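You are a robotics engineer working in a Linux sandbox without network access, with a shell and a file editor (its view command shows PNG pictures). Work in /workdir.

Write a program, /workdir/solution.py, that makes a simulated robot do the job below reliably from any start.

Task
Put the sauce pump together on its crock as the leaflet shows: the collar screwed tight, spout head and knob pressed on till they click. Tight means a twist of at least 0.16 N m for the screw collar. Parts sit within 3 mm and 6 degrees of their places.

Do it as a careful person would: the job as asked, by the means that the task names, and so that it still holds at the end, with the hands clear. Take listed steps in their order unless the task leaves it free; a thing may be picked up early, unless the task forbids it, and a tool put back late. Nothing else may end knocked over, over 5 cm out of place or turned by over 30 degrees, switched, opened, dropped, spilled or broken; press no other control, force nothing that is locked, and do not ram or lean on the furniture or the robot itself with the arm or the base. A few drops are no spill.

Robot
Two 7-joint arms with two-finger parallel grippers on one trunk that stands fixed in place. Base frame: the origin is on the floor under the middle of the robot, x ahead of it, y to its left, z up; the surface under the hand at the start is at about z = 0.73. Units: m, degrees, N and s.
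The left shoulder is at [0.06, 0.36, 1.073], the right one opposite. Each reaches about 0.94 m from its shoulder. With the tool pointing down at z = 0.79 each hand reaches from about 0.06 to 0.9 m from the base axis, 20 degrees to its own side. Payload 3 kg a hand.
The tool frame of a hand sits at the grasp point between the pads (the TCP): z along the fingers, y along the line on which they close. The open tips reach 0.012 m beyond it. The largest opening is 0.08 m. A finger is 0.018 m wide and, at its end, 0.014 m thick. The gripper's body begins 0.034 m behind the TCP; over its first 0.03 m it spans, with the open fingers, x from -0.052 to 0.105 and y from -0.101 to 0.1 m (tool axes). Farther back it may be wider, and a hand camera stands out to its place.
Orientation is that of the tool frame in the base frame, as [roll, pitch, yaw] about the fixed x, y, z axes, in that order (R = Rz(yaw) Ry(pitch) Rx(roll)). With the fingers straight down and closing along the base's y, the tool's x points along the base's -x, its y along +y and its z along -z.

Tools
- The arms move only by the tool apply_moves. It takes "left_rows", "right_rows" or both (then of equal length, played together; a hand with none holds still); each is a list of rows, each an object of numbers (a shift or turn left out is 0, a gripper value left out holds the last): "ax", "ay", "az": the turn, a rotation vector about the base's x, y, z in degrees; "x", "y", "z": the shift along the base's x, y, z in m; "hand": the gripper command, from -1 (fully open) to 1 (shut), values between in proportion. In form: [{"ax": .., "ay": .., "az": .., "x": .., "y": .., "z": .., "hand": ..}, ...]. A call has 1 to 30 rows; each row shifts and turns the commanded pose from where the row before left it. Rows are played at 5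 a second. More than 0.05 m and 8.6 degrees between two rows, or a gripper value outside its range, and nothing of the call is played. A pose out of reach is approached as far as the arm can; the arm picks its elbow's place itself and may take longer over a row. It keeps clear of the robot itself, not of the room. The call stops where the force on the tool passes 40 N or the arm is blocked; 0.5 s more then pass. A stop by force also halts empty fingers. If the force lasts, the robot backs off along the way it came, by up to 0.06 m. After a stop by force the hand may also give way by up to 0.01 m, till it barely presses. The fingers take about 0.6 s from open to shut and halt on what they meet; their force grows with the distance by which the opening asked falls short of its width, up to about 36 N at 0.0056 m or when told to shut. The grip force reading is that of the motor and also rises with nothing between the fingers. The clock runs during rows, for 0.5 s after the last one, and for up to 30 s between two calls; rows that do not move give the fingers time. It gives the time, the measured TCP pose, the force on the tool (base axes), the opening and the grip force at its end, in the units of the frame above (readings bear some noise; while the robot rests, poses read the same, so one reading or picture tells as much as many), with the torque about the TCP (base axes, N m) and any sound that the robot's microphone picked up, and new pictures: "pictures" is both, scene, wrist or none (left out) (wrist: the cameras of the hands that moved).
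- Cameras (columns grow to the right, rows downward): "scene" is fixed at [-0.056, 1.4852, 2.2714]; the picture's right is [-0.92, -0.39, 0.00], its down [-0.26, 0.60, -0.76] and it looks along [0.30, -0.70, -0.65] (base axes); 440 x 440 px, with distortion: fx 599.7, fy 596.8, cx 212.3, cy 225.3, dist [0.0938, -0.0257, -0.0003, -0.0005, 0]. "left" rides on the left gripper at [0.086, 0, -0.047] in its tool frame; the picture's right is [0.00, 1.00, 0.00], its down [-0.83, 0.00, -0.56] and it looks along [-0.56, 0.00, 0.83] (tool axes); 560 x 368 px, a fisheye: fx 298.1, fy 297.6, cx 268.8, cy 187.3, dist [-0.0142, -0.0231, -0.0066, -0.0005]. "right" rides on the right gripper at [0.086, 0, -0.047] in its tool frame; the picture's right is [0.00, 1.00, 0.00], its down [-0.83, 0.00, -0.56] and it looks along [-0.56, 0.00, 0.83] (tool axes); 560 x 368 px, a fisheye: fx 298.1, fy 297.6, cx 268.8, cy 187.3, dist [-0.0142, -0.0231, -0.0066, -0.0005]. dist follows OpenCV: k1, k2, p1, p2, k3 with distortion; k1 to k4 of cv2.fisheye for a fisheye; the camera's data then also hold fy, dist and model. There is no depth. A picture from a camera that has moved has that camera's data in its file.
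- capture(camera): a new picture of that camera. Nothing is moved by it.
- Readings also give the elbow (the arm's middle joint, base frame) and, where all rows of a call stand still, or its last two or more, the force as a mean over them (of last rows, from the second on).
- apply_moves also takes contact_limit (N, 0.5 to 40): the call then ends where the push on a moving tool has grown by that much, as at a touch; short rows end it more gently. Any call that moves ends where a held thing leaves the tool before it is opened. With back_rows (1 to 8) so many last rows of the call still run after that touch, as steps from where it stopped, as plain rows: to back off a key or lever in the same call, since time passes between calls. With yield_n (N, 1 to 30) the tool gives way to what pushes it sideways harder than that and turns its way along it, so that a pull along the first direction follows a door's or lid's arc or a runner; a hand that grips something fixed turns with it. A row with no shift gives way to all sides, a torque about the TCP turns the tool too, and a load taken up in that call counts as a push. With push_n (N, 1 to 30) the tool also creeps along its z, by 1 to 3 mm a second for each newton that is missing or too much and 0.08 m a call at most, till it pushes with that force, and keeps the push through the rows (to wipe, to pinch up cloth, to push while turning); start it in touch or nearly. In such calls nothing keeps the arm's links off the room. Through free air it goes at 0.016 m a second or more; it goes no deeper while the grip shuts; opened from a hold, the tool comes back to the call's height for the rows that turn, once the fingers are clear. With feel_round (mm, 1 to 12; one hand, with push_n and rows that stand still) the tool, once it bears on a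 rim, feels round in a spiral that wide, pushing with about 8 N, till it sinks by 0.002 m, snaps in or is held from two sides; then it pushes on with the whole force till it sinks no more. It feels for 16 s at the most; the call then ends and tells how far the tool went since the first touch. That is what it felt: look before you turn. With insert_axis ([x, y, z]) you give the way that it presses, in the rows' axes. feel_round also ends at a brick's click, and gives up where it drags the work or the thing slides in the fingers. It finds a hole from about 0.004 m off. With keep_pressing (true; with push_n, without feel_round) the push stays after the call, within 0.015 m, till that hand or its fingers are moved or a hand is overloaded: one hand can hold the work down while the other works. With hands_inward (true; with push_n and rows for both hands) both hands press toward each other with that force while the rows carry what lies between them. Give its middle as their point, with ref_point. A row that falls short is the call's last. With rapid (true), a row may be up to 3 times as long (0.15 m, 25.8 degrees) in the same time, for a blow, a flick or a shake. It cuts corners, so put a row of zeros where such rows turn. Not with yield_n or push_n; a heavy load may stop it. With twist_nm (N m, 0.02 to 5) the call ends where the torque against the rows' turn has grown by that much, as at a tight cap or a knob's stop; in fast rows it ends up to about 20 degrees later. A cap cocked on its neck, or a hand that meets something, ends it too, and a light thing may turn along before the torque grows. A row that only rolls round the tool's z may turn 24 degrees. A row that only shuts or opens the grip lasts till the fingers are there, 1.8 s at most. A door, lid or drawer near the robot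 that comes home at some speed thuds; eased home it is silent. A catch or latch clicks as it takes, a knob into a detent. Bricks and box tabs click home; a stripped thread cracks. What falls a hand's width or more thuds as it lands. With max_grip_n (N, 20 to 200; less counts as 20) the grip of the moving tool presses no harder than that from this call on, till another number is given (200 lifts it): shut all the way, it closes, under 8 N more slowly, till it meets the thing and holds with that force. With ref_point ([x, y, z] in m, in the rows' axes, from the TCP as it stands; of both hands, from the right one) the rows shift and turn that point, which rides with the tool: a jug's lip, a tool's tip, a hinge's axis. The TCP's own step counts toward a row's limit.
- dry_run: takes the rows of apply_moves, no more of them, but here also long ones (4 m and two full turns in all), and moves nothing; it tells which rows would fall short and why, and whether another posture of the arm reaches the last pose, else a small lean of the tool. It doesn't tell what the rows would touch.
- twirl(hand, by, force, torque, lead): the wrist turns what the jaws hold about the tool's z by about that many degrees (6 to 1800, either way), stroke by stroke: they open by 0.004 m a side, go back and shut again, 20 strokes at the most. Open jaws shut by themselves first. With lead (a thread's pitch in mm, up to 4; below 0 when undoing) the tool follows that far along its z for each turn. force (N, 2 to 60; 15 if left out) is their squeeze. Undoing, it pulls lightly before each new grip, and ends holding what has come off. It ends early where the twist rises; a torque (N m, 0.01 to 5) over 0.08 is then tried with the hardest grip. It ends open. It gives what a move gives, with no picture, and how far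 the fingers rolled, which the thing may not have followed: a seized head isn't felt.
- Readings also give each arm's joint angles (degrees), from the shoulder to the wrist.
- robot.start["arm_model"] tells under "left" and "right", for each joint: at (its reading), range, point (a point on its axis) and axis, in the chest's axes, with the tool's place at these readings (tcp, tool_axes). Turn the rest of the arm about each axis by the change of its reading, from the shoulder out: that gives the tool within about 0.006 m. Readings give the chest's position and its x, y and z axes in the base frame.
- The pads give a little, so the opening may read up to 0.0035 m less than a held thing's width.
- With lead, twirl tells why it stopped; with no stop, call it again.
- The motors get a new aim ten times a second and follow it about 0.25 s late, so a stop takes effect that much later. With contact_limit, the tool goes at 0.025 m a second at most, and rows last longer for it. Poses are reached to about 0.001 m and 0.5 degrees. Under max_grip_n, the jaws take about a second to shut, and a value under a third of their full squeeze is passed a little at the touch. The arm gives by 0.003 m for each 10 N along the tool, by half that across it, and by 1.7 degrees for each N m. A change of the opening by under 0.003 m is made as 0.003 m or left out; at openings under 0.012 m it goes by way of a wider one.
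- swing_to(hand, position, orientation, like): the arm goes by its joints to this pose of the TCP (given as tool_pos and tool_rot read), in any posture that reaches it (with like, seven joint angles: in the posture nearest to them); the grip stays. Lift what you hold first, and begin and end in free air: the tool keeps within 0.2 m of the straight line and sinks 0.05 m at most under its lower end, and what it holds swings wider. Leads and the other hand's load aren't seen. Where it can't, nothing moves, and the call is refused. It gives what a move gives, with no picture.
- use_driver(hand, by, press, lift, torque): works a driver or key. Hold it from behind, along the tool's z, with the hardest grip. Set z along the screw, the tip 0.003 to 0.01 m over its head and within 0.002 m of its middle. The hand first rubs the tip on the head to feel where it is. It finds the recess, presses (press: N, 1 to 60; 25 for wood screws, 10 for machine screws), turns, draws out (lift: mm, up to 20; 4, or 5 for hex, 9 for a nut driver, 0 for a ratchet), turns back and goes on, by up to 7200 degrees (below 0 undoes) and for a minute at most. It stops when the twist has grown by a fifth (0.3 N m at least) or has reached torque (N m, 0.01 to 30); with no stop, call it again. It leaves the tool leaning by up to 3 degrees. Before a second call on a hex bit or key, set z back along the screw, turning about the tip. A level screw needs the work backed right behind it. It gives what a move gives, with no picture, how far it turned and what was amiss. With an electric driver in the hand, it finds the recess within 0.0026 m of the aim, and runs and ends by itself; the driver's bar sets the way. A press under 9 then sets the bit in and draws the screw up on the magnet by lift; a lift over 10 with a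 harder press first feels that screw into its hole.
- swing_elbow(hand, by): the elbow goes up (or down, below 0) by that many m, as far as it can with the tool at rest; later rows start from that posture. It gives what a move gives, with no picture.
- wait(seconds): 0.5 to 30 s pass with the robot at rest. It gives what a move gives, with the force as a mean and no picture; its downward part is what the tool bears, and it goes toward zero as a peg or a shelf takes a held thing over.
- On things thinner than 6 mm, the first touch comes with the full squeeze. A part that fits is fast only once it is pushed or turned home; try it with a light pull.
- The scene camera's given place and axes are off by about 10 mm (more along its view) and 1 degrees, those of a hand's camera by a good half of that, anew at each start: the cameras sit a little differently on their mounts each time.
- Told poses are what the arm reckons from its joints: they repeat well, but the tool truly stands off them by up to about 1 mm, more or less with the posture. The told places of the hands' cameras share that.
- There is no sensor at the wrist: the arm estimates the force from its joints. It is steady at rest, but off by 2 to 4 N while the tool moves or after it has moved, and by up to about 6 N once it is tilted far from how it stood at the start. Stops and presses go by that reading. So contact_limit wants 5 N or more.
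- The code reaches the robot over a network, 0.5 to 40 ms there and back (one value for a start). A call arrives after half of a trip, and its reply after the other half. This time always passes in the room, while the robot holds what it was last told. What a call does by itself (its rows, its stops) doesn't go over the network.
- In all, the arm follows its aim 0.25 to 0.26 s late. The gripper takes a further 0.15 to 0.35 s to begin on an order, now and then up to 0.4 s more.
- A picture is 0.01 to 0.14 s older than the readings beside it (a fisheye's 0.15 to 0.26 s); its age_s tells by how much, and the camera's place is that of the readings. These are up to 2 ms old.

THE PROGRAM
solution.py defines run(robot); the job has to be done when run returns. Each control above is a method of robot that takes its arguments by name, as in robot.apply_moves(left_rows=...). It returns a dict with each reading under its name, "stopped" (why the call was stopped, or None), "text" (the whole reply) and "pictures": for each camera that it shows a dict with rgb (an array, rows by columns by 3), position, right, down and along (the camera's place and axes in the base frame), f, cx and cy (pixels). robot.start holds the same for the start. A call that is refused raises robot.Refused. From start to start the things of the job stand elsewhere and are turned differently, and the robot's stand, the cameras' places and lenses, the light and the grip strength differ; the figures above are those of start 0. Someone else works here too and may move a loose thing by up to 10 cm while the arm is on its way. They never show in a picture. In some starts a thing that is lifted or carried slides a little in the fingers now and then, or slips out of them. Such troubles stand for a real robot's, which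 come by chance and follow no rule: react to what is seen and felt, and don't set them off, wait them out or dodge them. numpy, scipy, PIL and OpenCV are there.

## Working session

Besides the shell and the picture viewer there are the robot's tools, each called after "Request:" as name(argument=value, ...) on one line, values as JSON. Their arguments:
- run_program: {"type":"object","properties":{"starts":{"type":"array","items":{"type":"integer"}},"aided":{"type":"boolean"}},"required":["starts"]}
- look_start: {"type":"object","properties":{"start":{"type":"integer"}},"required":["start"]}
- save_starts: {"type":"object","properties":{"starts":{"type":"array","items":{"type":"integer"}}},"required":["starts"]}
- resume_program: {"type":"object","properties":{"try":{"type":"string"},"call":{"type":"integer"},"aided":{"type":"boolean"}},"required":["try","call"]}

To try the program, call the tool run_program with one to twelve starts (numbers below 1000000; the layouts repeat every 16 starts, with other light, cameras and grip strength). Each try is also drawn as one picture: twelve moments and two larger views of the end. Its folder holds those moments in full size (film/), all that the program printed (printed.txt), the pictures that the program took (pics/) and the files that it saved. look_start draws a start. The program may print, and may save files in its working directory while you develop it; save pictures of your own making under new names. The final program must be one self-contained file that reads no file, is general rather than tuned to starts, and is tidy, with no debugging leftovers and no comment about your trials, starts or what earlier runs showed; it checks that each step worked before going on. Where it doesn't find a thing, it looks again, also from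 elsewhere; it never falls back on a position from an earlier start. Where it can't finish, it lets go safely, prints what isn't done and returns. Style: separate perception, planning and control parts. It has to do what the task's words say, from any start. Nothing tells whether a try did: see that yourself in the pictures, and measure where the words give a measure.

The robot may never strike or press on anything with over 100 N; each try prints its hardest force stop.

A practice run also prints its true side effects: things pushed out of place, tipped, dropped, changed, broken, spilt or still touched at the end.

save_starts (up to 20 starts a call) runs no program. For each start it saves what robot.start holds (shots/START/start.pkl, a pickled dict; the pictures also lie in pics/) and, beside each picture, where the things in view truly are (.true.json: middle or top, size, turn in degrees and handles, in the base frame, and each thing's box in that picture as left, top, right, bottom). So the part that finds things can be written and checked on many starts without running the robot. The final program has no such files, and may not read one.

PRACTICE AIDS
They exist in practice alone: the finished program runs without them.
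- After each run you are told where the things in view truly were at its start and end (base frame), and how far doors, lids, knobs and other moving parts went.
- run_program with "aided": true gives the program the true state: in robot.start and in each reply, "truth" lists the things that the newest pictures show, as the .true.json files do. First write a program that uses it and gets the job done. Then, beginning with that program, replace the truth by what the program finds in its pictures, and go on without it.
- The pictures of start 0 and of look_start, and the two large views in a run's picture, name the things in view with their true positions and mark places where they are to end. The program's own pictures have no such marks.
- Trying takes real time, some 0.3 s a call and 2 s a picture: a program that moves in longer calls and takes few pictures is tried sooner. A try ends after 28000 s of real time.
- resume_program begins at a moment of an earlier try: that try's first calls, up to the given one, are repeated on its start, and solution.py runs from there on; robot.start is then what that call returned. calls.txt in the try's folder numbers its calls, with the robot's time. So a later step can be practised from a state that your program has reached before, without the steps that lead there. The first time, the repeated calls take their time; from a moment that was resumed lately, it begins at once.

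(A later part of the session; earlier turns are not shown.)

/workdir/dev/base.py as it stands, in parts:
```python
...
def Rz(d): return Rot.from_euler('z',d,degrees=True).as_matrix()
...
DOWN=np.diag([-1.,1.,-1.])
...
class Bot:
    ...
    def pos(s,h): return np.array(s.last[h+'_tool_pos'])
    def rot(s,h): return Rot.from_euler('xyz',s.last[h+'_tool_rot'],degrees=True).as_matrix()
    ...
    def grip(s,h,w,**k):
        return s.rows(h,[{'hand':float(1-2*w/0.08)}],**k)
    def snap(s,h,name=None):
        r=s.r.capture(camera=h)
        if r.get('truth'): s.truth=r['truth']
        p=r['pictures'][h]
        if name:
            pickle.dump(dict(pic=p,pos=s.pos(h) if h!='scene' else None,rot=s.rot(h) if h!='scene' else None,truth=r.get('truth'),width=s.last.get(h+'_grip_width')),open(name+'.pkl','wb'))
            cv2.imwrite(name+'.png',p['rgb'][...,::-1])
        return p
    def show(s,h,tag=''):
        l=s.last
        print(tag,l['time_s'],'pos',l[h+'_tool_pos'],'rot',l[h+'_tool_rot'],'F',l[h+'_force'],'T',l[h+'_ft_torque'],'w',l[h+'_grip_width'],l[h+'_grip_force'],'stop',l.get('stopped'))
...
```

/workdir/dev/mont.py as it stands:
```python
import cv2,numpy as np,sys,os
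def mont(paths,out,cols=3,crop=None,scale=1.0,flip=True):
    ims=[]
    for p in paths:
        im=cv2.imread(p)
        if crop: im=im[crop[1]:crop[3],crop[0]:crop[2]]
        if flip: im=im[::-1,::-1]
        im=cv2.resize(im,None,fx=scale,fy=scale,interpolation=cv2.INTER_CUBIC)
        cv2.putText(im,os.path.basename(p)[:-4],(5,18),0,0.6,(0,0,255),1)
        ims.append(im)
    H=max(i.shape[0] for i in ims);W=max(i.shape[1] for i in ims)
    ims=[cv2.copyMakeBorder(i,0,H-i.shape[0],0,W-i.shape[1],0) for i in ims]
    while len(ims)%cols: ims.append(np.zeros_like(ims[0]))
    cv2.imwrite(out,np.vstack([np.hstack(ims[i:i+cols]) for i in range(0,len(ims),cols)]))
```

Request:
run_program(starts=[13], aided=true)

```text
start 13: the program ran to its end; ended at 44 s after 46 calls; force stops 0; side effects: none; picture: runs/005_start13/film.png
truly, at the start (base frame, m): sauce crock middle [0.598, 0.127, 0.782], turned 6.0 degrees; crock lid middle [0.686, 0.277, 0.744], turned 46.0 degrees; pump barrel middle [0.697, 0.107, 0.794], turned 103.0 degrees; valve ball middle [0.61, -0.098, 0.739], turned 149.0 degrees; pump spring middle [0.613, 0.012, 0.76], turned 21.0 degrees; pump plunger middle [0.754, -0.075, 0.774], turned -152.0 degrees; screw collar middle [0.541, 0.319, 0.747], turned -1.0 degrees; spout head middle [0.73, -0.017, 0.747], turned 85.0 degrees; push knob middle [0.538, 0.238, 0.74], turned 116.0 degrees; crank grip middle [0.6, 0.475, 0.752], turned -90.0 degrees; crank nut middle [0.67, 0.475, 0.741], turned -90.0 degrees; fountain basin middle [0.73, -0.232, 0.745], turned -90.0 degrees; churn crank middle [0.55, 0.585, 0.753], turned -90.0 degrees; large tier middle [0.56, -0.247, 0.743], turned -90.0 degrees; can lid middle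 [0.65, 0.58, 0.743], turned -90.0 degrees; small parts board middle [0.55, -0.037, 0.742], turned -90.0 degrees
truly, at the end (base frame, m): sauce crock middle [0.598, 0.127, 0.782], turned 6.0 degrees; crock lid middle [0.686, 0.277, 0.744], turned 46.0 degrees; pump barrel middle [0.697, 0.107, 0.794], turned 103.0 degrees; valve ball middle [0.61, -0.098, 0.739], turned 149.0 degrees; pump spring middle [0.613, 0.012, 0.76], turned 21.0 degrees; pump plunger middle [0.754, -0.075, 0.774], turned -152.0 degrees; screw collar middle [0.541, 0.319, 0.747], turned -1.0 degrees; spout head middle [0.73, -0.017, 0.747], turned 85.0 degrees; push knob middle [0.538, 0.238, 0.74], turned 116.0 degrees; small parts board middle [0.55, -0.037, 0.742], turned -90.0 degrees; leaflet middle [0.949, 0.107, 0.863], turned -90.0 degrees; fountain basin middle [0.73, -0.232, 0.745], turned -90.0 degrees; large tier middle [0.56, -0.247, 0.743], turned -90.0 degrees; crank grip middle [0.6, 0.475, 0.752], turned -90.0 degrees; crank nut middle [0.67, 0.475, 0.741], turned -90.0 degrees; fountain base middle [0.69, -0.417, 0.772], turned -90.0 degrees
]
x [0. 0. 0.] [ 0.1  0.2 -0.4] [180.0, 0.0, -179.9] [-1.1, -0.3, 0.6]
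x [-0.3  0.   0. ] [-0.5  0.7 -0.1] [180.0, 0.0, -179.9] [-0.7, -1.1, 0.6]
x [-0.6  0.   0. ] [-0.6  0.7 -0.1] [180.0, 0.0, -179.9] [-0.7, -1.1, 0.7]
y [0.  0.3 0. ] [0. 0. 0.] [180.0, 0.0, -179.9] [-0.7, -1.2, 0.6]
y [0.  0.6 0. ] [0. 0. 0.] [180.0, 0.0, -179.9] [-0.7, -1.1, 0.7]
y [0.  0.9 0. ] [0. 0. 0.] [180.0, 0.0, -179.9] [-0.8, -1.0, 0.6]
y [0.  1.2 0. ] [ 0.4  1.1 -0.1] [180.0, 0.0, -179.9] [-1.5, -1.6, 2.0]
y [0.  1.5 0. ] [ 0.4  1.  -0.2] [180.0, 0.0, -179.9] [-1.4, -1.7, 1.9]
y [0.  1.8 0. ] [-0.3  2.  -0.3] [180.0, 0.0, -179.9] [-1.3, -2.7, 1.7]
y [0.  1.5 0. ] [-0.2  1.9 -0.3] [180.0, 0.0, -179.9] [-1.2, -2.7, 1.8]
y [0.  1.2 0. ] [ 0.6  1.1 -0.2] [180.0, 0.0, -179.9] [-1.2, -3.0, 1.2]
y [0.  0.9 0. ] [ 0.6  1.1 -0.3] [180.0, 0.0, -179.9] [-1.1, -3.1, 1.0]
y [0.  0.6 0. ] [-0.4  0.7 -0.3] [180.0, 0.0, -179.9] [-1.3, -2.4, 1.7]
y [0.  0.3 0. ] [-0.5  0.4 -0.1] [180.0, 0.0, -179.9] [-0.8, -1.8, 1.8]
y [0. 0. 0.] [-0.5  0.4 -0.2] [180.0, 0.0, -179.9] [-0.8, -1.9, 1.7]
y [ 0.  -0.3  0. ] [ 0.3 -0.4 -0.2] [180.0, 0.0, -179.9] [-1.8, -2.6, 1.3]
y [ 0.  -0.6  0. ] [ 0.3 -0.4 -0.2] [180.0, 0.0, -179.9] [-1.8, -2.5, 1.3]
z [ 0.  0. -2.] [ 0.   0.1 -1.9] [180.0, 0.0, -179.9] [-2.6, -2.3, 0.4]
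z [ 0.  0. -4.] [ 0.   0.1 -3.9] [180.0, 0.0, -179.9] [-1.3, -0.7, 1.0]
z [ 0.  0. -6.] [-0.1 -0.1 -6.2] [180.0, 0.0, -179.9] [-1.8, -0.6, 1.5]
z [ 0.  0. -8.] [ 0.   0.1 -7.5] [180.0, 0.0, -179.9] [-1.6, 0.3, 1.1]
z [  0.   0. -10.] [ 0.2  0.2 -9.6] [180.0, 0.0, -179.9] [-0.3, -0.8, 1.5]
z [  0.   0. -12.] [  0.1   0.  -11.8] [180.0, 0.0, -179.9] [-1.5, -2.0, 1.5]
z [  0.   0. -22.] [ -0.1  -0.3 -21.6] [180.0, 0.0, -179.9] [-1.5, -1.6, 0.7]
z [  0.   0. -32.] [ -0.3  -0.3 -32.1] [180.0, 0.0, -179.9] [-1.3, -1.7, 0.9]
z [  0.   0. -12.] [ -0.4  -0.2 -11.4] [180.0, 0.0, -180.0] [-1.3, -2.6, -0.6]
w [0. 0. 0.] [ 0.   0.1 -0.8] [180.0, 0.0, -179.9] [-1.0, -1.0, 1.2]
w [0. 0. 0.] [ 0.5 -0.4 -0.6] [180.0, 0.0, -179.9] [-1.6, -1.4, 0.5]
w [0. 0. 0.] [ 0.4 -0.5 -0.6] [180.0, 0.0, -179.9] [-1.4, -1.6, 0.6]
w [0. 0. 0.] [ 0.4 -0.4 -0.1] [180.0, 0.0, -179.9] [-0.1, -1.9, 0.3]
w [60.  0.  0.] [60.3  0.1 -1.1] [-180.0, -0.2, -179.9] [-3.1, -2.2, 0.3]
w [0. 0. 0.] [ 0.  -0.1 -0.6] [180.0, 0.2, -179.9] [-0.9, -2.5, 0.3]
w [0. 0. 0.] [ 0.4  0.  -0.5] [180.0, 0.0, -179.9] [-1.8, -2.1, 0.4]
 44.3 pos [0.62, 0.1496, 0.9374] rot [180.0, 0.0, -179.9] F [-1.7, -2.1, 0.4] T [0.16, -0.11, 0.02] w 0.0801 0.0 stop None
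```

```bash
cd /workdir; cat runs/005*/printed.txt
```

```text
 2.4 pos [0.6203, 0.1495, 0.9496] rot [180.0, 0.0, -179.9] F [-0.4, -1.0, -0.1] T [0.12, -0.05, -0.01] w 0.0801 0.0 stop None
x [0.3 0.  0. ] [-0.1  0.4  0.1] [180.0, 0.0, -179.9] [-0.4, -0.6, 0.4]
x [0.6 0.  0. ] [-0.1  0.4  0.1] [180.0, 0.0, -179.9] [-0.4, -0.5, 0.3]
x [0.9 0.  0. ] [0.7 1.3 0. ] [180.0, 0.0, -179.9] [-1.4, -0.6, 0.2]
x [1.2 0.  0. ] [ 1.4  0.2 -0.1] [180.0, 0.0, -179.9] [-1.5, -1.0, 1.0]
x [1.5 0.  0. ] [ 1.4  0.3 -0.1] [180.0, 0.0, -179.9] [-1.5, -1.2, 0.9]
x [1.8 0.  0. ] [ 1.4  0.3 -0.1] [180.0, 0.0, -179.9] [-1.5, -1.1, 0.9]
x [1.5 0.  0. ] [ 1.4  0.3 -0.1] [180.0, 0.0, -179.9] [-1.5, -1.2, 0.9]
x [1.2 0.  0. ] [ 1.4  0.3 -0.1] [180.0, 0.0, -179.9] [-1.6, -1.1, 1.0]
x [0.9 0.  0. ] [ 1.4  0.3 -0.1] [180.0, 0.0, -179.9] [-1.5, -1.1, 0.9]
x [0.6 0.  0. ] [ 1.1  0.7 -0.2] [180.0, 0.0, -179.9] [-0.9, -0.6, 0.0]
x [0.3 0.  0. ] [ 0.9  0.6 -0.3] [180.0, 0.0, -179.9] [-0.9, -0.6, 0.1]
x [0. 0. 0.] [ 0.1  0.2 -0.4] [180.0, 0.0, -179.9] [-1.1, -0.3, 0.6]
x [-0.3  0.   0. ] [-0.5  0.7 -0.1] [180.0, 0.0, -179.9] [-0.7, -1.1, 0.6]
x [-0.6  0.   0. ] [-0.6  0.7 -0.1] [180.0, 0.0, -179.9] [-0.7, -1.1, 0.7]
y [0.  0.3 0. ] [0. 0. 0.] [180.0, 0.0, -179.9] [-0.7, -1.2, 0.6]
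y [0.  0.6 0. ] [0. 0. 0.] [180.0, 0.0, -179.9] [-0.7, -1.1, 0.7]
y [0.  0.9 0. ] [0. 0. 0.] [180.0, 0.0, -179.9] [-0.8, -1.0, 0.6]
y [0.  1.2 0. ] [ 0.4  1.1 -0.1] [180.0, 0.0, -179.9] [-1.5, -1.6, 2.0]
y [0.  1.5 0. ] [ 0.4  1.  -0.2] [180.0, 0.0, -179.9] [-1.4, -1.7, 1.9]
y [0.  1.8 0. ] [-0.3  2.  -0.3] [180.0, 0.0, -179.9] [-1.3, -2.7, 1.7]
y [0.  1.5 0. ] [-0.2  1.9 -0.3] [180.0, 0.0, -179.9] [-1.2, -2.7, 1.8]
y [0.  1.2 0. ] [ 0.6  1.1 -0.2] [180.0, 0.0, -179.9] [-1.2, -3.0, 1.2]
y [0.  0.9 0. ] [ 0.6  1.1 -0.3] [180.0, 0.0, -179.9] [-1.1, -3.1, 1.0]
y [0.  0.6 0. ] [-0.4  0.7 -0.3] [180.0, 0.0, -179.9] [-1.3, -2.4, 1.7]
y [0.  0.3 0. ] [-0.5  0.4 -0.1] [180.0, 0.0, -179.9] [-0.8, -1.8, 1.8]
y [0. 0. 0.] [-0.5  0.4 -0.2] [180.0, 0.0, -179.9] [-0.8, -1.9, 1.7]
y [ 0.  -0.3  0. ] [ 0.3 -0.4 -0.2] [180.0, 0.0, -179.9] [-1.8, -2.6, 1.3]
y [ 0.  -0.6  0. ] [ 0.3 -0.4 -0.2] [180.0, 0.0, -179.9] [-1.8, -2.5, 1.3]
z [ 0.  0. -2.] [ 0.   0.1 -1.9] [180.0, 0.0, -179.9] [-2.6, -2.3, 0.4]
z [ 0.  0. -4.] [ 0.   0.1 -3.9] [180.0, 0.0, -179.9] [-1.3, -0.7, 1.0]
z [ 0.  0. -6.] [-0.1 -0.1 -6.2] [180.0, 0.0, -179.9] [-1.8, -0.6, 1.5]
z [ 0.  0. -8.] [ 0.   0.1 -7.5] [180.0, 0.0, -179.9] [-1.6, 0.3, 1.1]
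z [  0.   0. -10.] [ 0.2  0.2 -9.6] [180.0, 0.0, -179.9] [-0.3, -0.8, 1.5]
z [  0.   0. -12.] [  0.1   0.  -11.8] [180.0, 0.0, -179.9] [-1.5, -2.0, 1.5]
z [  0.   0. -22.] [ -0.1  -0.3 -21.6] [180.0, 0.0, -179.9] [-1.5, -1.6, 0.7]
z [  0.   0. -32.] [ -0.3  -0.3 -32.1] [180.0, 0.0, -179.9] [-1.3, -1.7, 0.9]
z [  0.   0. -12.] [ -0.4  -0.2 -11.4] [180.0, 0.0, -180.0] [-1.3, -2.6, -0.6]
w [0. 0. 0.] [ 0.   0.1 -0.8] [180.0, 0.0, -179.9] [-1.0, -1.0, 1.2]
w [0. 0. 0.] [ 0.5 -0.4 -0.6] [180.0, 0.0, -179.9] [-1.6, -1.4, 0.5]
w [0. 0. 0.] [ 0.4 -0.5 -0.6] [180.0, 0.0, -179.9] [-1.4, -1.6, 0.6]
w [0. 0. 0.] [ 0.4 -0.4 -0.1] [180.0, 0.0, -179.9] [-0.1, -1.9, 0.3]
w [60.  0.  0.] [60.3  0.1 -1.1] [-180.0, -0.2, -179.9] [-3.1, -2.2, 0.3]
w [0. 0. 0.] [ 0.  -0.1 -0.6] [180.0, 0.2, -179.9] [-0.9, -2.5, 0.3]
w [0. 0. 0.] [ 0.4  0.  -0.5] [180.0, 0.0, -179.9] [-1.8, -2.1, 0.4]
 44.3 pos [0.62, 0.1496, 0.9374] rot [180.0, 0.0, -179.9] F [-1.7, -2.1, 0.4] T [0.16, -0.11, 0.02] w 0.0801 0.0 stop None
```

```bash
cd /workdir; cat > dev/q.py <<'E'
SH={'left':np.array([0.06,0.36,1.073]),'right':np.array([0.06,-0.36,1.073])}
def boxpts(x,y,z,s=0.01):
    g=[np.linspace(a,b,max(2,int(np.ceil((b-a)/s))+1)) for a,b in (x,y,z)]
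    return np.stack(np.meshgrid(*g),-1).reshape(-1,3)
def handpts(w):
    return np.vstack([boxpts((-.022,.022),(-.102,.102),(-.06,-.034)),boxpts((.07,.112),(-.016,.016),(-.07,-.034)),boxpts((-.056,-.03),(-.018,.018),(-.07,-.04)),
      boxpts((-.009,.009),(w/2,w/2+.015),(-.01,.012)),boxpts((-.009,.009),(-w/2-.015,-w/2),(-.01,.012)),
      boxpts((-.011,.011),(w/2,w/2+.027),(-.034,-.015)),boxpts((-.011,.011),(-w/2-.027,-w/2),(-.034,-.015))])
class Q(Bot):
    def __init__(s,robot):
        super().__init__(robot)
        s.cmd={h:[s.pos(h),s.yawof(h)] for h in SH}; s.T={}; s.merge()
    def yawof(s,h):
        R=s.rot(h)@DOWN.T; y=np.degrees(np.arctan2(R[1,0],R[0,0])); p=s.pos(h)-SH[h]; az=np.degrees(np.arctan2(p[1],p[0]))
        q7=s.last[h+'_joint angles'][6]; e=az+q7 if h=='left' else az-q7
        return y+360*round((e-y)/360)
    def merge(s):
        for t in s.truth: s.T[t['name']]=t
    def sync(s,h): s.cmd[h]=[s.pos(h),s.yawof(h)]
    def go(s,h,p=None,yaw=None,step=0.04,hold=0,z=None,**k):
        p0,y0=s.cmd[h]; p=p0.copy() if p is None else np.array(p,float); yaw=y0 if yaw is None else yaw
        if z is not None: p=np.array([p[0],p[1],z])
        d=p-p0; n=max(1,int(np.ceil(max(np.linalg.norm(d)/step,abs(yaw-y0)/8))))
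        rows=[dict(x=float(d[0]/n),y=float(d[1]/n),z=float(d[2]/n),az=float((yaw-y0)/n)) for _ in range(n)]+[{'x':0}]*hold
        s.cmd[h]=[p,yaw]
        for i in range(0,len(rows),30):
            r=s.rows(h,rows[i:i+30],**k)
            ex=s.extra(r)
            if r['stopped'] or ex: print('   >>',r['stopped'],ex)
            if r['stopped'] or any('reach' in e for e in ex): s.sync(h); break
        return r
    def extra(s,r):
        return [l for l in r['text'].split('\n') if not l.startswith(('time_s','left_','right_','chest')) and 'joints allow' not in l]
    def clear(s,p,yaw,w,skip):
        P=handpts(w)@(Rz(yaw)@DOWN).T+p; c=1
        for n,t in s.T.items():
            if n in skip or n=='leaflet': continue
            r=max(t['size'][:2])/2; d=np.hypot(*(P[:,:2]-t['centre'][:2]).T)-r
            c=min(c,np.maximum(d,P[:,2]-t['foot_top_z'][1]).min())
        return c
    def hub(s,n):
        t=s.T[n]; c=np.array(t['centre'][:2])
        if n=='spout head': a=np.radians(t['yaw']-90); c=c-0.0325*np.array([np.cos(a),np.sin(a)])
        return c
    def pick(s,h,n,z,w,zup,yaws=None,grip=None):
        c=s.hub(n); p=np.r_[c,z]; az=np.degrees(np.arctan2(*(p-SH[h])[1::-1]))
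        yaws=np.arange(-90,91,10)+az if yaws is None else yaws
        cl=[min(s.clear(p,y,w,[n]),0.015)-abs(y-az)*1e-5 for y in yaws]; yaw=yaws[int(np.argmax(cl))]
        print('PICK',n,h,'yaw',yaw,'clear',max(cl))
        s.go(h,z=max(s.cmd[h][0][2],0.96)); s.grip(h,w); s.go(h,p,yaw,z=0.96); s.go(h,p,z=z+0.04); s.snap(h,n.split()[-1]+'_pre')
        s.go(h,p,step=0.01); s.show(h)
        s.rows(h,[{'hand':1}],max_grip_n=grip or 200); s.show(h,'gripped')
        s.go(h,z=z+0.02,step=0.01); s.go(h,z=zup,hold=1); s.show(h,'lifted'); s.snap(h,n.split()[-1]+'_held')
        del s.T[n]
    def tell(s,h,name,tag):
        s.snap(h,tag)
        for t in s.truth:
            if t['name'] in name: print('    TRUE',t)
    def park(s,h):
        s.go(h,z=max(1.0,s.cmd[h][0][2])); s.go(h,[0.40,0.45 if h=='left' else -0.45,1.05],0)
    def lower(s,h,z,lim=8,step=0.003):
        r=s.go(h,z=z,step=step,contact_limit=lim); s.show(h,'lowered'); return r
E
cat > dev/e5.py <<'E'
def run(robot):
    b=Q(robot); h='left'; b.park('right')
    C=b.hub('sauce crock')
    b.pick(h,'crock lid',0.755,0.06,0.90)
    b.go(h,np.r_[C,0.90],0); b.go(h,z=0.872,hold=1); b.tell(h,['crock lid'],'lid_over')
    b.lower(h,0.845); b.tell(h,['crock lid','sauce crock'],'lid_down')
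    r=b.grip(h,0.06); print(b.extra(r)); b.go(h,z=0.92); b.tell(h,['crock lid','sauce crock'],'lid_done')
    b.T['sauce crock']['foot_top_z'][1]=0.856
    b.pick(h,'pump barrel',0.861,0.055,1.01)
    b.go(h,np.r_[C,1.01],0); b.go(h,z=0.995,hold=1); b.tell(h,['pump barrel'],'barrel_over')
    b.lower(h,0.97);b.lower(h,0.855,step=0.005); b.tell(h,['pump barrel','crock lid','sauce crock'],'barrel_down')
    r=b.grip(h,0.055); print(b.extra(r)); b.go(h,z=0.92); b.tell(h,['pump barrel','crock lid'],'barrel_done')
    b.T['sauce crock']['foot_top_z'][1]=0.87
    b.pick(h,'valve ball',0.744,0.04,0.91)
    b.go(h,np.r_[C,0.91],0); b.go(h,z=0.89,hold=1); b.tell(h,['valve ball'],'ball_over')
    b.lower(h,0.865); b.go(h,z=b.pos(h)[2]+0.002)
    r=b.grip(h,0.026); print(b.extra(r)); b.go(h,z=0.92); b.tell(h,['valve ball','pump barrel'],'ball_done')
    b.pick(h,'pump spring',0.790,0.045,0.95)
    b.go(h,np.r_[C,0.95],0); b.go(h,z=0.935,hold=1); b.tell(h,['pump spring'],'spring_over')
    b.lower(h,0.865); b.go(h,z=b.pos(h)[2]+0.002);  b.tell(h,['pump spring'],'spring_down')
    r=b.grip(h,0.035); print(b.extra(r)); b.go(h,z=0.92); b.tell(h,['valve ball','pump spring'],'spring_done')
    b.park('left'); h='right'
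    b.pick(h,'pump plunger',0.805,0.04,0.97)
    b.go(h,np.r_[C,0.97],0); b.go(h,z=0.95,hold=1); b.tell(h,['pump plunger'],'plunger_over')
    b.lower(h,0.865);  b.tell(h,['pump spring','pump plunger'],'plunger_down')
    r=b.grip(h,0.035); print(b.extra(r)); b.go(h,z=0.96); b.tell(h,['valve ball','pump spring','pump plunger'],'plunger_done')
    b.park('right')
E
cat dev/base.py dev/q.py dev/e5.py > solution.py
```

```text
(no output)
```

Request:
run_program(starts=[13], aided=true)

```text
start 13: the program ran to its end; ended at 111 s after 98 calls; force stops 0; side effects: none; picture: runs/006_start13/film.png
truly, at the start (base frame, m): sauce crock middle [0.598, 0.127, 0.782], turned 6.0 degrees; crock lid middle [0.686, 0.277, 0.744], turned 46.0 degrees; pump barrel middle [0.697, 0.107, 0.794], turned 103.0 degrees; valve ball middle [0.61, -0.098, 0.739], turned 149.0 degrees; pump spring middle [0.613, 0.012, 0.76], turned 21.0 degrees; pump plunger middle [0.754, -0.075, 0.774], turned -152.0 degrees; screw collar middle [0.541, 0.319, 0.747], turned -1.0 degrees; spout head middle [0.73, -0.017, 0.747], turned 85.0 degrees; push knob middle [0.538, 0.238, 0.74], turned 116.0 degrees; crank grip middle [0.6, 0.475, 0.752], turned -90.0 degrees; crank nut middle [0.67, 0.475, 0.741], turned -90.0 degrees; fountain basin middle [0.73, -0.232, 0.745], turned -90.0 degrees; churn crank middle [0.55, 0.585, 0.753], turned -90.0 degrees; large tier middle [0.56, -0.247, 0.743], turned -90.0 degrees; can lid middle [0.65, 0.58, 0.743], turned -90.0 degrees; small parts board middle [0.55, -0.037, 0.742], turned -90.0 degrees
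truly, at the end (base frame, m): sauce crock middle [0.598, 0.127, 0.782], turned 6.0 degrees; crock lid middle [0.598, 0.127, 0.842], turned 53.0 degrees; pump barrel middle [0.598, 0.127, 0.809], turned 124.0 degrees; pump plunger middle [0.598, 0.127, 0.874], turned -174.0 degrees; screw collar middle [0.541, 0.319, 0.747], turned -1.0 degrees; spout head middle [0.73, -0.017, 0.747], turned 85.0 degrees; push knob middle [0.538, 0.238, 0.74], turned 116.0 degrees; tier spacer middle [0.54, -0.457, 0.738], turned -90.0 degrees; tier spacer middle [0.54, -0.377, 0.738], turned -90.0 degrees; crank grip middle [0.6, 0.475, 0.752], turned -90.0 degrees; churn crank middle [0.55, 0.585, 0.753], turned -90.0 degrees; large tier middle [0.56, -0.247, 0.743], turned -90.0 degrees; crank nut middle [0.67, 0.475, 0.741], turned -90.0 degrees; fountain base middle [0.69, -0.417, 0.772], turned -90.0 degrees; can lid middle [0.65, 0.58, 0.743], turned -90.0 degrees; medium tier middle [0.675, -0.567, 0.743], turned -90.0 degrees
anded pose now lies on the row's line, as far along as the tool got
    TRUE {'name': 'pump spring', 'centre': [0.597, 0.128, 0.857], 'size': [0.025, 0.025, 0.06], 'yaw': -37.0, 'tilt': 0, 'foot_top_z': [0.827, 0.887]}
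[]
    TRUE {'name': 'valve ball', 'centre': [0.598, 0.127, 0.758], 'size': [0.018, 0.018, 0.018], 'yaw': -171.0, 'tilt': 53, 'foot_top_z': [0.744, 0.772]}
    TRUE {'name': 'pump spring', 'centre': [0.598, 0.128, 0.8], 'size': [0.025, 0.025, 0.06], 'yaw': -29.0, 'tilt': 0, 'foot_top_z': [0.77, 0.83]}
PICK pump plunger right yaw 22.326133390746154 clear 0.015
 93.1 pos [0.7534, -0.0755, 0.8049] rot [179.9, 0.2, -157.9] F [1.4, 2.6, 1.6] T [-0.49, 0.14, 0.12] w 0.04 0.1 stop None
gripped 94.4 pos [0.7533, -0.0754, 0.8049] rot [179.8, 0.2, -157.9] F [1.4, 2.9, 1.7] T [-0.47, 0.16, 0.1] w 0.011 44.1 stop None
lifted 97.1 pos [0.7536, -0.0758, 0.9694] rot [179.9, 0.1, -157.9] F [1.1, 0.5, 0.3] T [-0.19, 0.01, -0.05] w 0.011 44.3 stop None
    TRUE {'name': 'pump plunger', 'centre': [0.598, 0.127, 0.919], 'size': [0.026, 0.026, 0.088], 'yaw': -174.0, 'tilt': 0, 'foot_top_z': [0.875, 0.963]}
   >> stopped in row 18 (right hand): the force on the tool changed by as much as was asked; the commanded pose now lies on the row's line, as far along as the tool got ["stopped in row 18 (right hand): the force on the tool changed by as much as was asked; the commanded pose now lies on the row's line, as far along as the tool got"]
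lowered 104.2 pos [0.5977, 0.1269, 0.905] rot [179.8, -0.1, -179.9] F [1.7, 2.6, 2.8] T [-0.28, 0.12, -0.06] w 0.011 43.9 stop stopped in row 18 (right hand): the force on the tool changed by as much as was asked; the commanded pose now lies on the row's line, as far along as the tool got
    TRUE {'name': 'pump spring', 'centre': [0.598, 0.128, 0.8], 'size': [0.025, 0.025, 0.06], 'yaw': -29.0, 'tilt': 0, 'foot_top_z': [0.77, 0.83]}
    TRUE {'name': 'pump plunger', 'centre': [0.598, 0.127, 0.874], 'size': [0.026, 0.026, 0.088], 'yaw': -174.0, 'tilt': 0, 'foot_top_z': [0.83, 0.918]}
[]
    TRUE {'name': 'valve ball', 'centre': [0.598, 0.127, 0.758], 'size': [0.018, 0.018, 0.018], 'yaw': -171.0, 'tilt': 53, 'foot_top_z': [0.744, 0.772]}
    TRUE {'name': 'pump spring', 'centre': [0.598, 0.128, 0.8], 'size': [0.025, 0.025, 0.06], 'yaw': -29.0, 'tilt': 0, 'foot_top_z': [0.77, 0.83]}
    TRUE {'name': 'pump plunger', 'centre': [0.598, 0.127, 0.874], 'size': [0.026, 0.026, 0.088], 'yaw': -174.0, 'tilt': 0, 'foot_top_z': [0.83, 0.918]}
```

```bash
cd /workdir; cat runs/006*/printed.txt; wc -l runs/006*/calls.txt
```

```text
PICK crock lid left yaw -7.55267283857317 clear 0.015
 11.0 pos [0.6859, 0.2766, 0.7545] rot [-179.9, -0.2, 172.3] F [-2.0, -1.8, 0.0] T [0.19, -0.18, 0.05] w 0.0601 0.0 stop None
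gripped 12.7 pos [0.6859, 0.2767, 0.7546] rot [-179.9, -0.1, 172.2] F [-2.0, -2.1, 0.0] T [0.26, -0.27, 0.05] w 0.0396 43.7 stop None
lifted 15.3 pos [0.6856, 0.2769, 0.8997] rot [-179.9, -0.2, 172.3] F [-2.5, -2.9, -2.3] T [0.38, -0.2, -0.02] w 0.0396 44.3 stop None
    TRUE {'name': 'crock lid', 'centre': [0.598, 0.127, 0.861], 'size': [0.108, 0.108, 0.028], 'yaw': 53.0, 'tilt': 0, 'foot_top_z': [0.847, 0.875]}
   >> stopped in row 9 (left hand): the force on the tool changed by as much as was asked; the commanded pose now lies on the row's line, as far along as the tool got ["stopped in row 9 (left hand): the force on the tool changed by as much as was asked; the commanded pose now lies on the row's line, as far along as the tool got"]
lowered 20.2 pos [0.5982, 0.1267, 0.8524] rot [-179.8, -0.1, 179.7] F [-1.1, -0.6, -0.8] T [0.09, -0.02, 0.05] w 0.0396 44.0 stop stopped in row 9 (left hand): the force on the tool changed by as much as was asked; the commanded pose now lies on the row's line, as far along as the tool got
    TRUE {'name': 'sauce crock', 'centre': [0.598, 0.127, 0.782], 'size': [0.106, 0.106, 0.105], 'yaw': 6.0, 'tilt': 0, 'foot_top_z': [0.73, 0.835]}
    TRUE {'name': 'crock lid', 'centre': [0.598, 0.127, 0.842], 'size': [0.108, 0.108, 0.028], 'yaw': 53.0, 'tilt': 0, 'foot_top_z': [0.828, 0.856]}
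[]
    TRUE {'name': 'sauce crock', 'centre': [0.598, 0.127, 0.782], 'size': [0.106, 0.106, 0.105], 'yaw': 6.0, 'tilt': 0, 'foot_top_z': [0.73, 0.835]}
    TRUE {'name': 'crock lid', 'centre': [0.598, 0.127, 0.842], 'size': [0.108, 0.108, 0.028], 'yaw': 53.0, 'tilt': 0, 'foot_top_z': [0.828, 0.856]}
PICK pump barrel left yaw -21.661701820774706 clear 0.015
 27.6 pos [0.6961, 0.1069, 0.861] rot [180.0, 0.0, 158.6] F [-1.0, -1.0, 1.6] T [0.1, -0.12, -0.08] w 0.0554 0.0 stop None
gripped 28.8 pos [0.696, 0.1069, 0.8611] rot [180.0, 0.0, 158.6] F [-1.0, -1.0, 1.7] T [0.11, -0.13, -0.08] w 0.0308 43.6 stop None
lifted 31.4 pos [0.6965, 0.1066, 1.01] rot [180.0, 0.0, 158.6] F [-1.1, -0.9, -1.0] T [0.09, -0.06, 0.03] w 0.0308 44.4 stop None
    TRUE {'name': 'pump barrel', 'centre': [0.598, 0.127, 0.928], 'size': [0.039, 0.039, 0.127], 'yaw': 125.0, 'tilt': 0, 'foot_top_z': [0.864, 0.991]}
lowered 36.1 pos [0.5971, 0.1269, 0.9699] rot [-179.9, -0.1, -179.6] F [-1.1, -2.1, 1.2] T [0.17, -0.12, -0.02] w 0.0308 43.6 stop None
   >> stopped in row 21 (left hand): the force on the tool changed by as much as was asked; the commanded pose now lies on the row's line, as far along as the tool got ["stopped in row 21 (left hand): the force on the tool changed by as much as was asked; the commanded pose now lies on the row's line, as far along as the tool got"]
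lowered 40.7 pos [0.5975, 0.1272, 0.8772] rot [-179.9, -0.1, -179.6] F [-0.9, -1.3, 1.1] T [0.21, 0.07, 0.04] w 0.0308 44.0 stop stopped in row 21 (left hand): the force on the tool changed by as much as was asked; the commanded pose now lies on the row's line, as far along as the tool got
    TRUE {'name': 'sauce crock', 'centre': [0.598, 0.127, 0.782], 'size': [0.106, 0.106, 0.105], 'yaw': 6.0, 'tilt': 0, 'foot_top_z': [0.73, 0.835]}
    TRUE {'name': 'crock lid', 'centre': [0.598, 0.127, 0.842], 'size': [0.108, 0.108, 0.028], 'yaw': 53.0, 'tilt': 0, 'foot_top_z': [0.828, 0.856]}
    TRUE {'name': 'pump barrel', 'centre': [0.599, 0.127, 0.81], 'size': [0.039, 0.039, 0.127], 'yaw': 125.0, 'tilt': 0, 'foot_top_z': [0.746, 0.873]}
[]
    TRUE {'name': 'crock lid', 'centre': [0.598, 0.127, 0.842], 'size': [0.108, 0.108, 0.028], 'yaw': 53.0, 'tilt': 0, 'foot_top_z': [0.828, 0.856]}
    TRUE {'name': 'pump barrel', 'centre': [0.599, 0.127, 0.809], 'size': [0.039, 0.039, 0.127], 'yaw': 125.0, 'tilt': 0, 'foot_top_z': [0.746, 0.873]}
PICK valve ball left yaw -39.78507170869871 clear 0.013000000000000012
 49.6 pos [0.6099, -0.0981, 0.7437] rot [-179.9, -0.1, 140.1] F [-2.3, 0.9, 0.3] T [-0.03, -0.25, 0.02] w 0.0398 0.1 stop None
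gripped 50.7 pos [0.6099, -0.0981, 0.7438] rot [-179.9, 0.0, 140.1] F [-2.1, 0.8, 0.5] T [-0.02, -0.25, 0.02] w 0.0163 44.7 stop None
lifted 53.4 pos [0.6103, -0.0979, 0.9105] rot [-179.9, -0.1, 140.1] F [-1.1, -0.6, -0.7] T [0.1, -0.16, 0.0] w 0.0163 43.9 stop None
    TRUE {'name': 'valve ball', 'centre': [0.599, 0.127, 0.885], 'size': [0.018, 0.018, 0.018], 'yaw': -171.0, 'tilt': 0, 'foot_top_z': [0.876, 0.894]}
   >> stopped in row 5 (left hand): the force on the tool changed by as much as was asked; the commanded pose now lies on the row's line, as far along as the tool got ["stopped in row 5 (left hand): the force on the tool changed by as much as was asked; the commanded pose now lies on the row's line, as far along as the tool got"]
lowered 57.5 pos [0.5981, 0.1271, 0.8851] rot [-180.0, 0.1, 179.7] F [-2.6, -2.3, 1.6] T [0.11, -0.19, -0.07] w 0.0163 44.0 stop stopped in row 5 (left hand): the force on the tool changed by as much as was asked; the commanded pose now lies on the row's line, as far along as the tool got
['heard: thud']
    TRUE {'name': 'pump barrel', 'centre': [0.598, 0.127, 0.809], 'size': [0.039, 0.039, 0.127], 'yaw': 125.0, 'tilt': 0, 'foot_top_z': [0.746, 0.873]}
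    TRUE {'name': 'valve ball', 'centre': [0.598, 0.127, 0.758], 'size': [0.018, 0.018, 0.018], 'yaw': -171.0, 'tilt': 53, 'foot_top_z': [0.744, 0.772]}
PICK pump spring left yaw 57.81800803737253 clear 0.01122771556955735
 66.9 pos [0.6134, 0.0123, 0.7896] rot [-179.9, -0.1, -122.0] F [-2.0, -1.9, 1.6] T [0.24, -0.06, 0.1] w 0.0453 0.1 stop None
gripped 68.5 pos [0.6134, 0.0123, 0.7898] rot [-179.8, -0.1, -122.0] F [-1.9, -1.8, 1.3] T [0.23, -0.05, 0.09] w 0.024 44.4 stop None
lifted 71.2 pos [0.613, 0.0124, 0.9497] rot [-179.9, -0.1, -122.0] F [-1.0, -1.0, -1.3] T [0.13, -0.06, 0.02] w 0.024 44.2 stop None
    TRUE {'name': 'pump spring', 'centre': [0.598, 0.128, 0.906], 'size': [0.025, 0.025, 0.06], 'yaw': -37.0, 'tilt': 0, 'foot_top_z': [0.876, 0.936]}
   >> stopped in row 20 (left hand): the force on the tool changed by as much as was asked; the commanded pose now lies on the row's line, as far along as the tool got ["stopped in row 20 (left hand): the force on the tool changed by as much as was asked; the commanded pose now lies on the row's line, as far along as the tool got"]
lowered 78.9 pos [0.5987, 0.1268, 0.8853] rot [180.0, 0.1, 179.9] F [0.4, -1.8, 1.2] T [0.25, 0.09, 0.06] w 0.024 44.2 stop stopped in row 20 (left hand): the force on the tool changed by as much as was asked; the commanded pose now lies on the row's line, as far along as the tool got
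    TRUE {'name': 'pump spring', 'centre': [0.597, 0.128, 0.857], 'size': [0.025, 0.025, 0.06], 'yaw': -37.0, 'tilt': 0, 'foot_top_z': [0.827, 0.887]}
[]
    TRUE {'name': 'valve ball', 'centre': [0.598, 0.127, 0.758], 'size': [0.018, 0.018, 0.018], 'yaw': -171.0, 'tilt': 53, 'foot_top_z': [0.744, 0.772]}
    TRUE {'name': 'pump spring', 'centre': [0.598, 0.128, 0.8], 'size': [0.025, 0.025, 0.06], 'yaw': -29.0, 'tilt': 0, 'foot_top_z': [0.77, 0.83]}
PICK pump plunger right yaw 22.326133390746154 clear 0.015
 93.1 pos [0.7534, -0.0755, 0.8049] rot [179.9, 0.2, -157.9] F [1.4, 2.6, 1.6] T [-0.49, 0.14, 0.12] w 0.04 0.1 stop None
gripped 94.4 pos [0.7533, -0.0754, 0.8049] rot [179.8, 0.2, -157.9] F [1.4, 2.9, 1.7] T [-0.47, 0.16, 0.1] w 0.011 44.1 stop None
lifted 97.1 pos [0.7536, -0.0758, 0.9694] rot [179.9, 0.1, -157.9] F [1.1, 0.5, 0.3] T [-0.19, 0.01, -0.05] w 0.011 44.3 stop None
    TRUE {'name': 'pump plunger', 'centre': [0.598, 0.127, 0.919], 'size': [0.026, 0.026, 0.088], 'yaw': -174.0, 'tilt': 0, 'foot_top_z': [0.875, 0.963]}
   >> stopped in row 18 (right hand): the force on the tool changed by as much as was asked; the commanded pose now lies on the row's line, as far along as the tool got ["stopped in row 18 (right hand): the force on the tool changed by as much as was asked; the commanded pose now lies on the row's line, as far along as the tool got"]
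lowered 104.2 pos [0.5977, 0.1269, 0.905] rot [179.8, -0.1, -179.9] F [1.7, 2.6, 2.8] T [-0.28, 0.12, -0.06] w 0.011 43.9 stop stopped in row 18 (right hand): the force on the tool changed by as much as was asked; the commanded pose now lies on the row's line, as far along as the tool got
    TRUE {'name': 'pump spring', 'centre': [0.598, 0.128, 0.8], 'size': [0.025, 0.025, 0.06], 'yaw': -29.0, 'tilt': 0, 'foot_top_z': [0.77, 0.83]}
    TRUE {'name': 'pump plunger', 'centre': [0.598, 0.127, 0.874], 'size': [0.026, 0.026, 0.088], 'yaw': -174.0, 'tilt': 0, 'foot_top_z': [0.83, 0.918]}
[]
    TRUE {'name': 'valve ball', 'centre': [0.598, 0.127, 0.758], 'size': [0.018, 0.018, 0.018], 'yaw': -171.0, 'tilt': 53, 'foot_top_z': [0.744, 0.772]}
    TRUE {'name': 'pump spring', 'centre': [0.598, 0.128, 0.8], 'size': [0.025, 0.025, 0.06], 'yaw': -29.0, 'tilt': 0, 'foot_top_z': [0.77, 0.83]}
    TRUE {'name': 'pump plunger', 'centre': [0.598, 0.127, 0.874], 'size': [0.026, 0.026, 0.088], 'yaw': -174.0, 'tilt': 0, 'foot_top_z': [0.83, 0.918]}
98 runs/006_start13/calls.txt
```

```bash
cd /workdir; python3 -c "
import sys; sys.path.insert(0,'dev')
from mont import *
d='runs/006_start13/'
mont([d+n+'.png' for n in 'lid_held lid_over lid_done barrel_pre barrel_held barrel_over barrel_done ball_pre ball_over ball_done spring_held spring_over spring_done plunger_held plunger_over plunger_done'.split()],'view/a.png',4,(110,60,430,368),1.5)
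"
```

```text
(no output)
```

View /workdir/view/a.png

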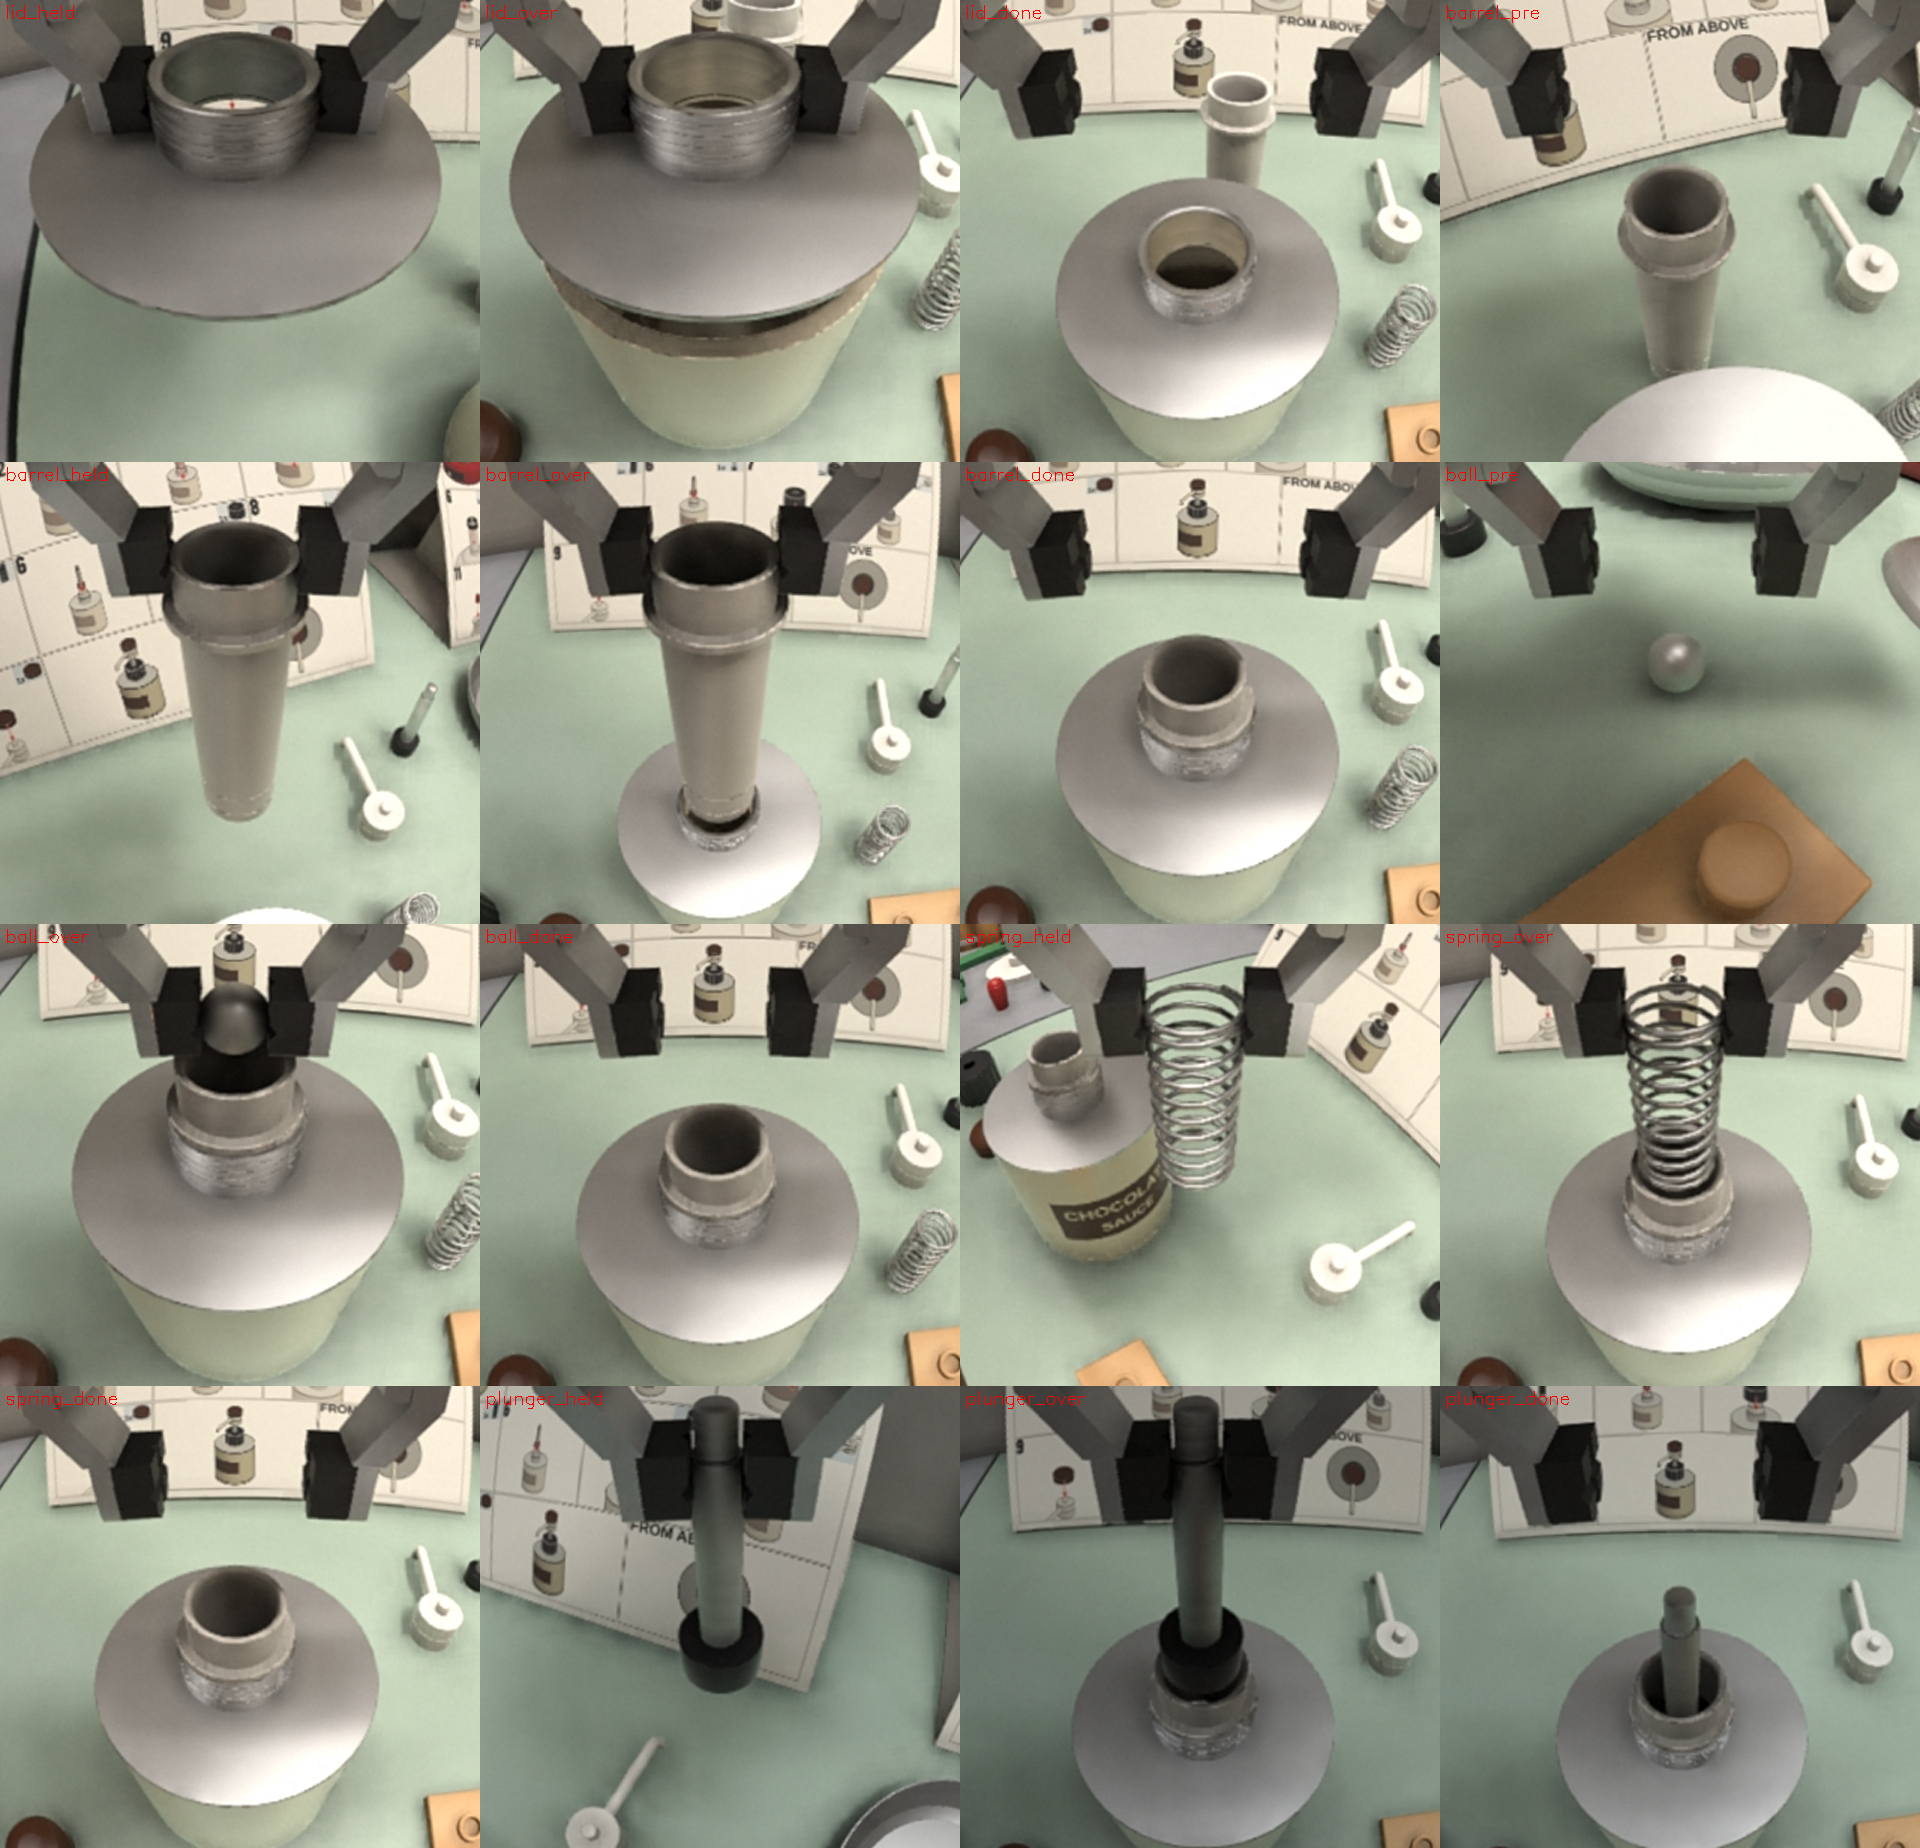

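```bash
cd /workdir; cat > dev/e6.py <<'E'
def run(robot):
    b=Q(robot); h='left'
    b.go(h,[0.5,0.3,1.0],0); b.snap(h); b.merge()
    C=b.hub('sauce crock'); b.T['sauce crock']['foot_top_z'][1]=0.92
    b.pick(h,'screw collar',0.768,0.07,0.97)
    b.go(h,np.r_[C,0.97],60); b.go(h,z=0.96,hold=1); b.tell(h,['screw collar'],'collar_over')
    b.lower(h,0.87); N=['screw collar','pump plunger','crock lid','sauce crock']; b.tell(h,N,'collar_down')
    for i in range(4):
        r=b.rows(h,[{'az':-8}]*5,push_n=6,twist_nm=0.3); print(b.extra(r)); b.show(h); b.tell(h,N,f'collar_t{i}')
E
cat dev/base.py dev/q.py dev/e6.py > solution.py
```

```text
(no output)
```

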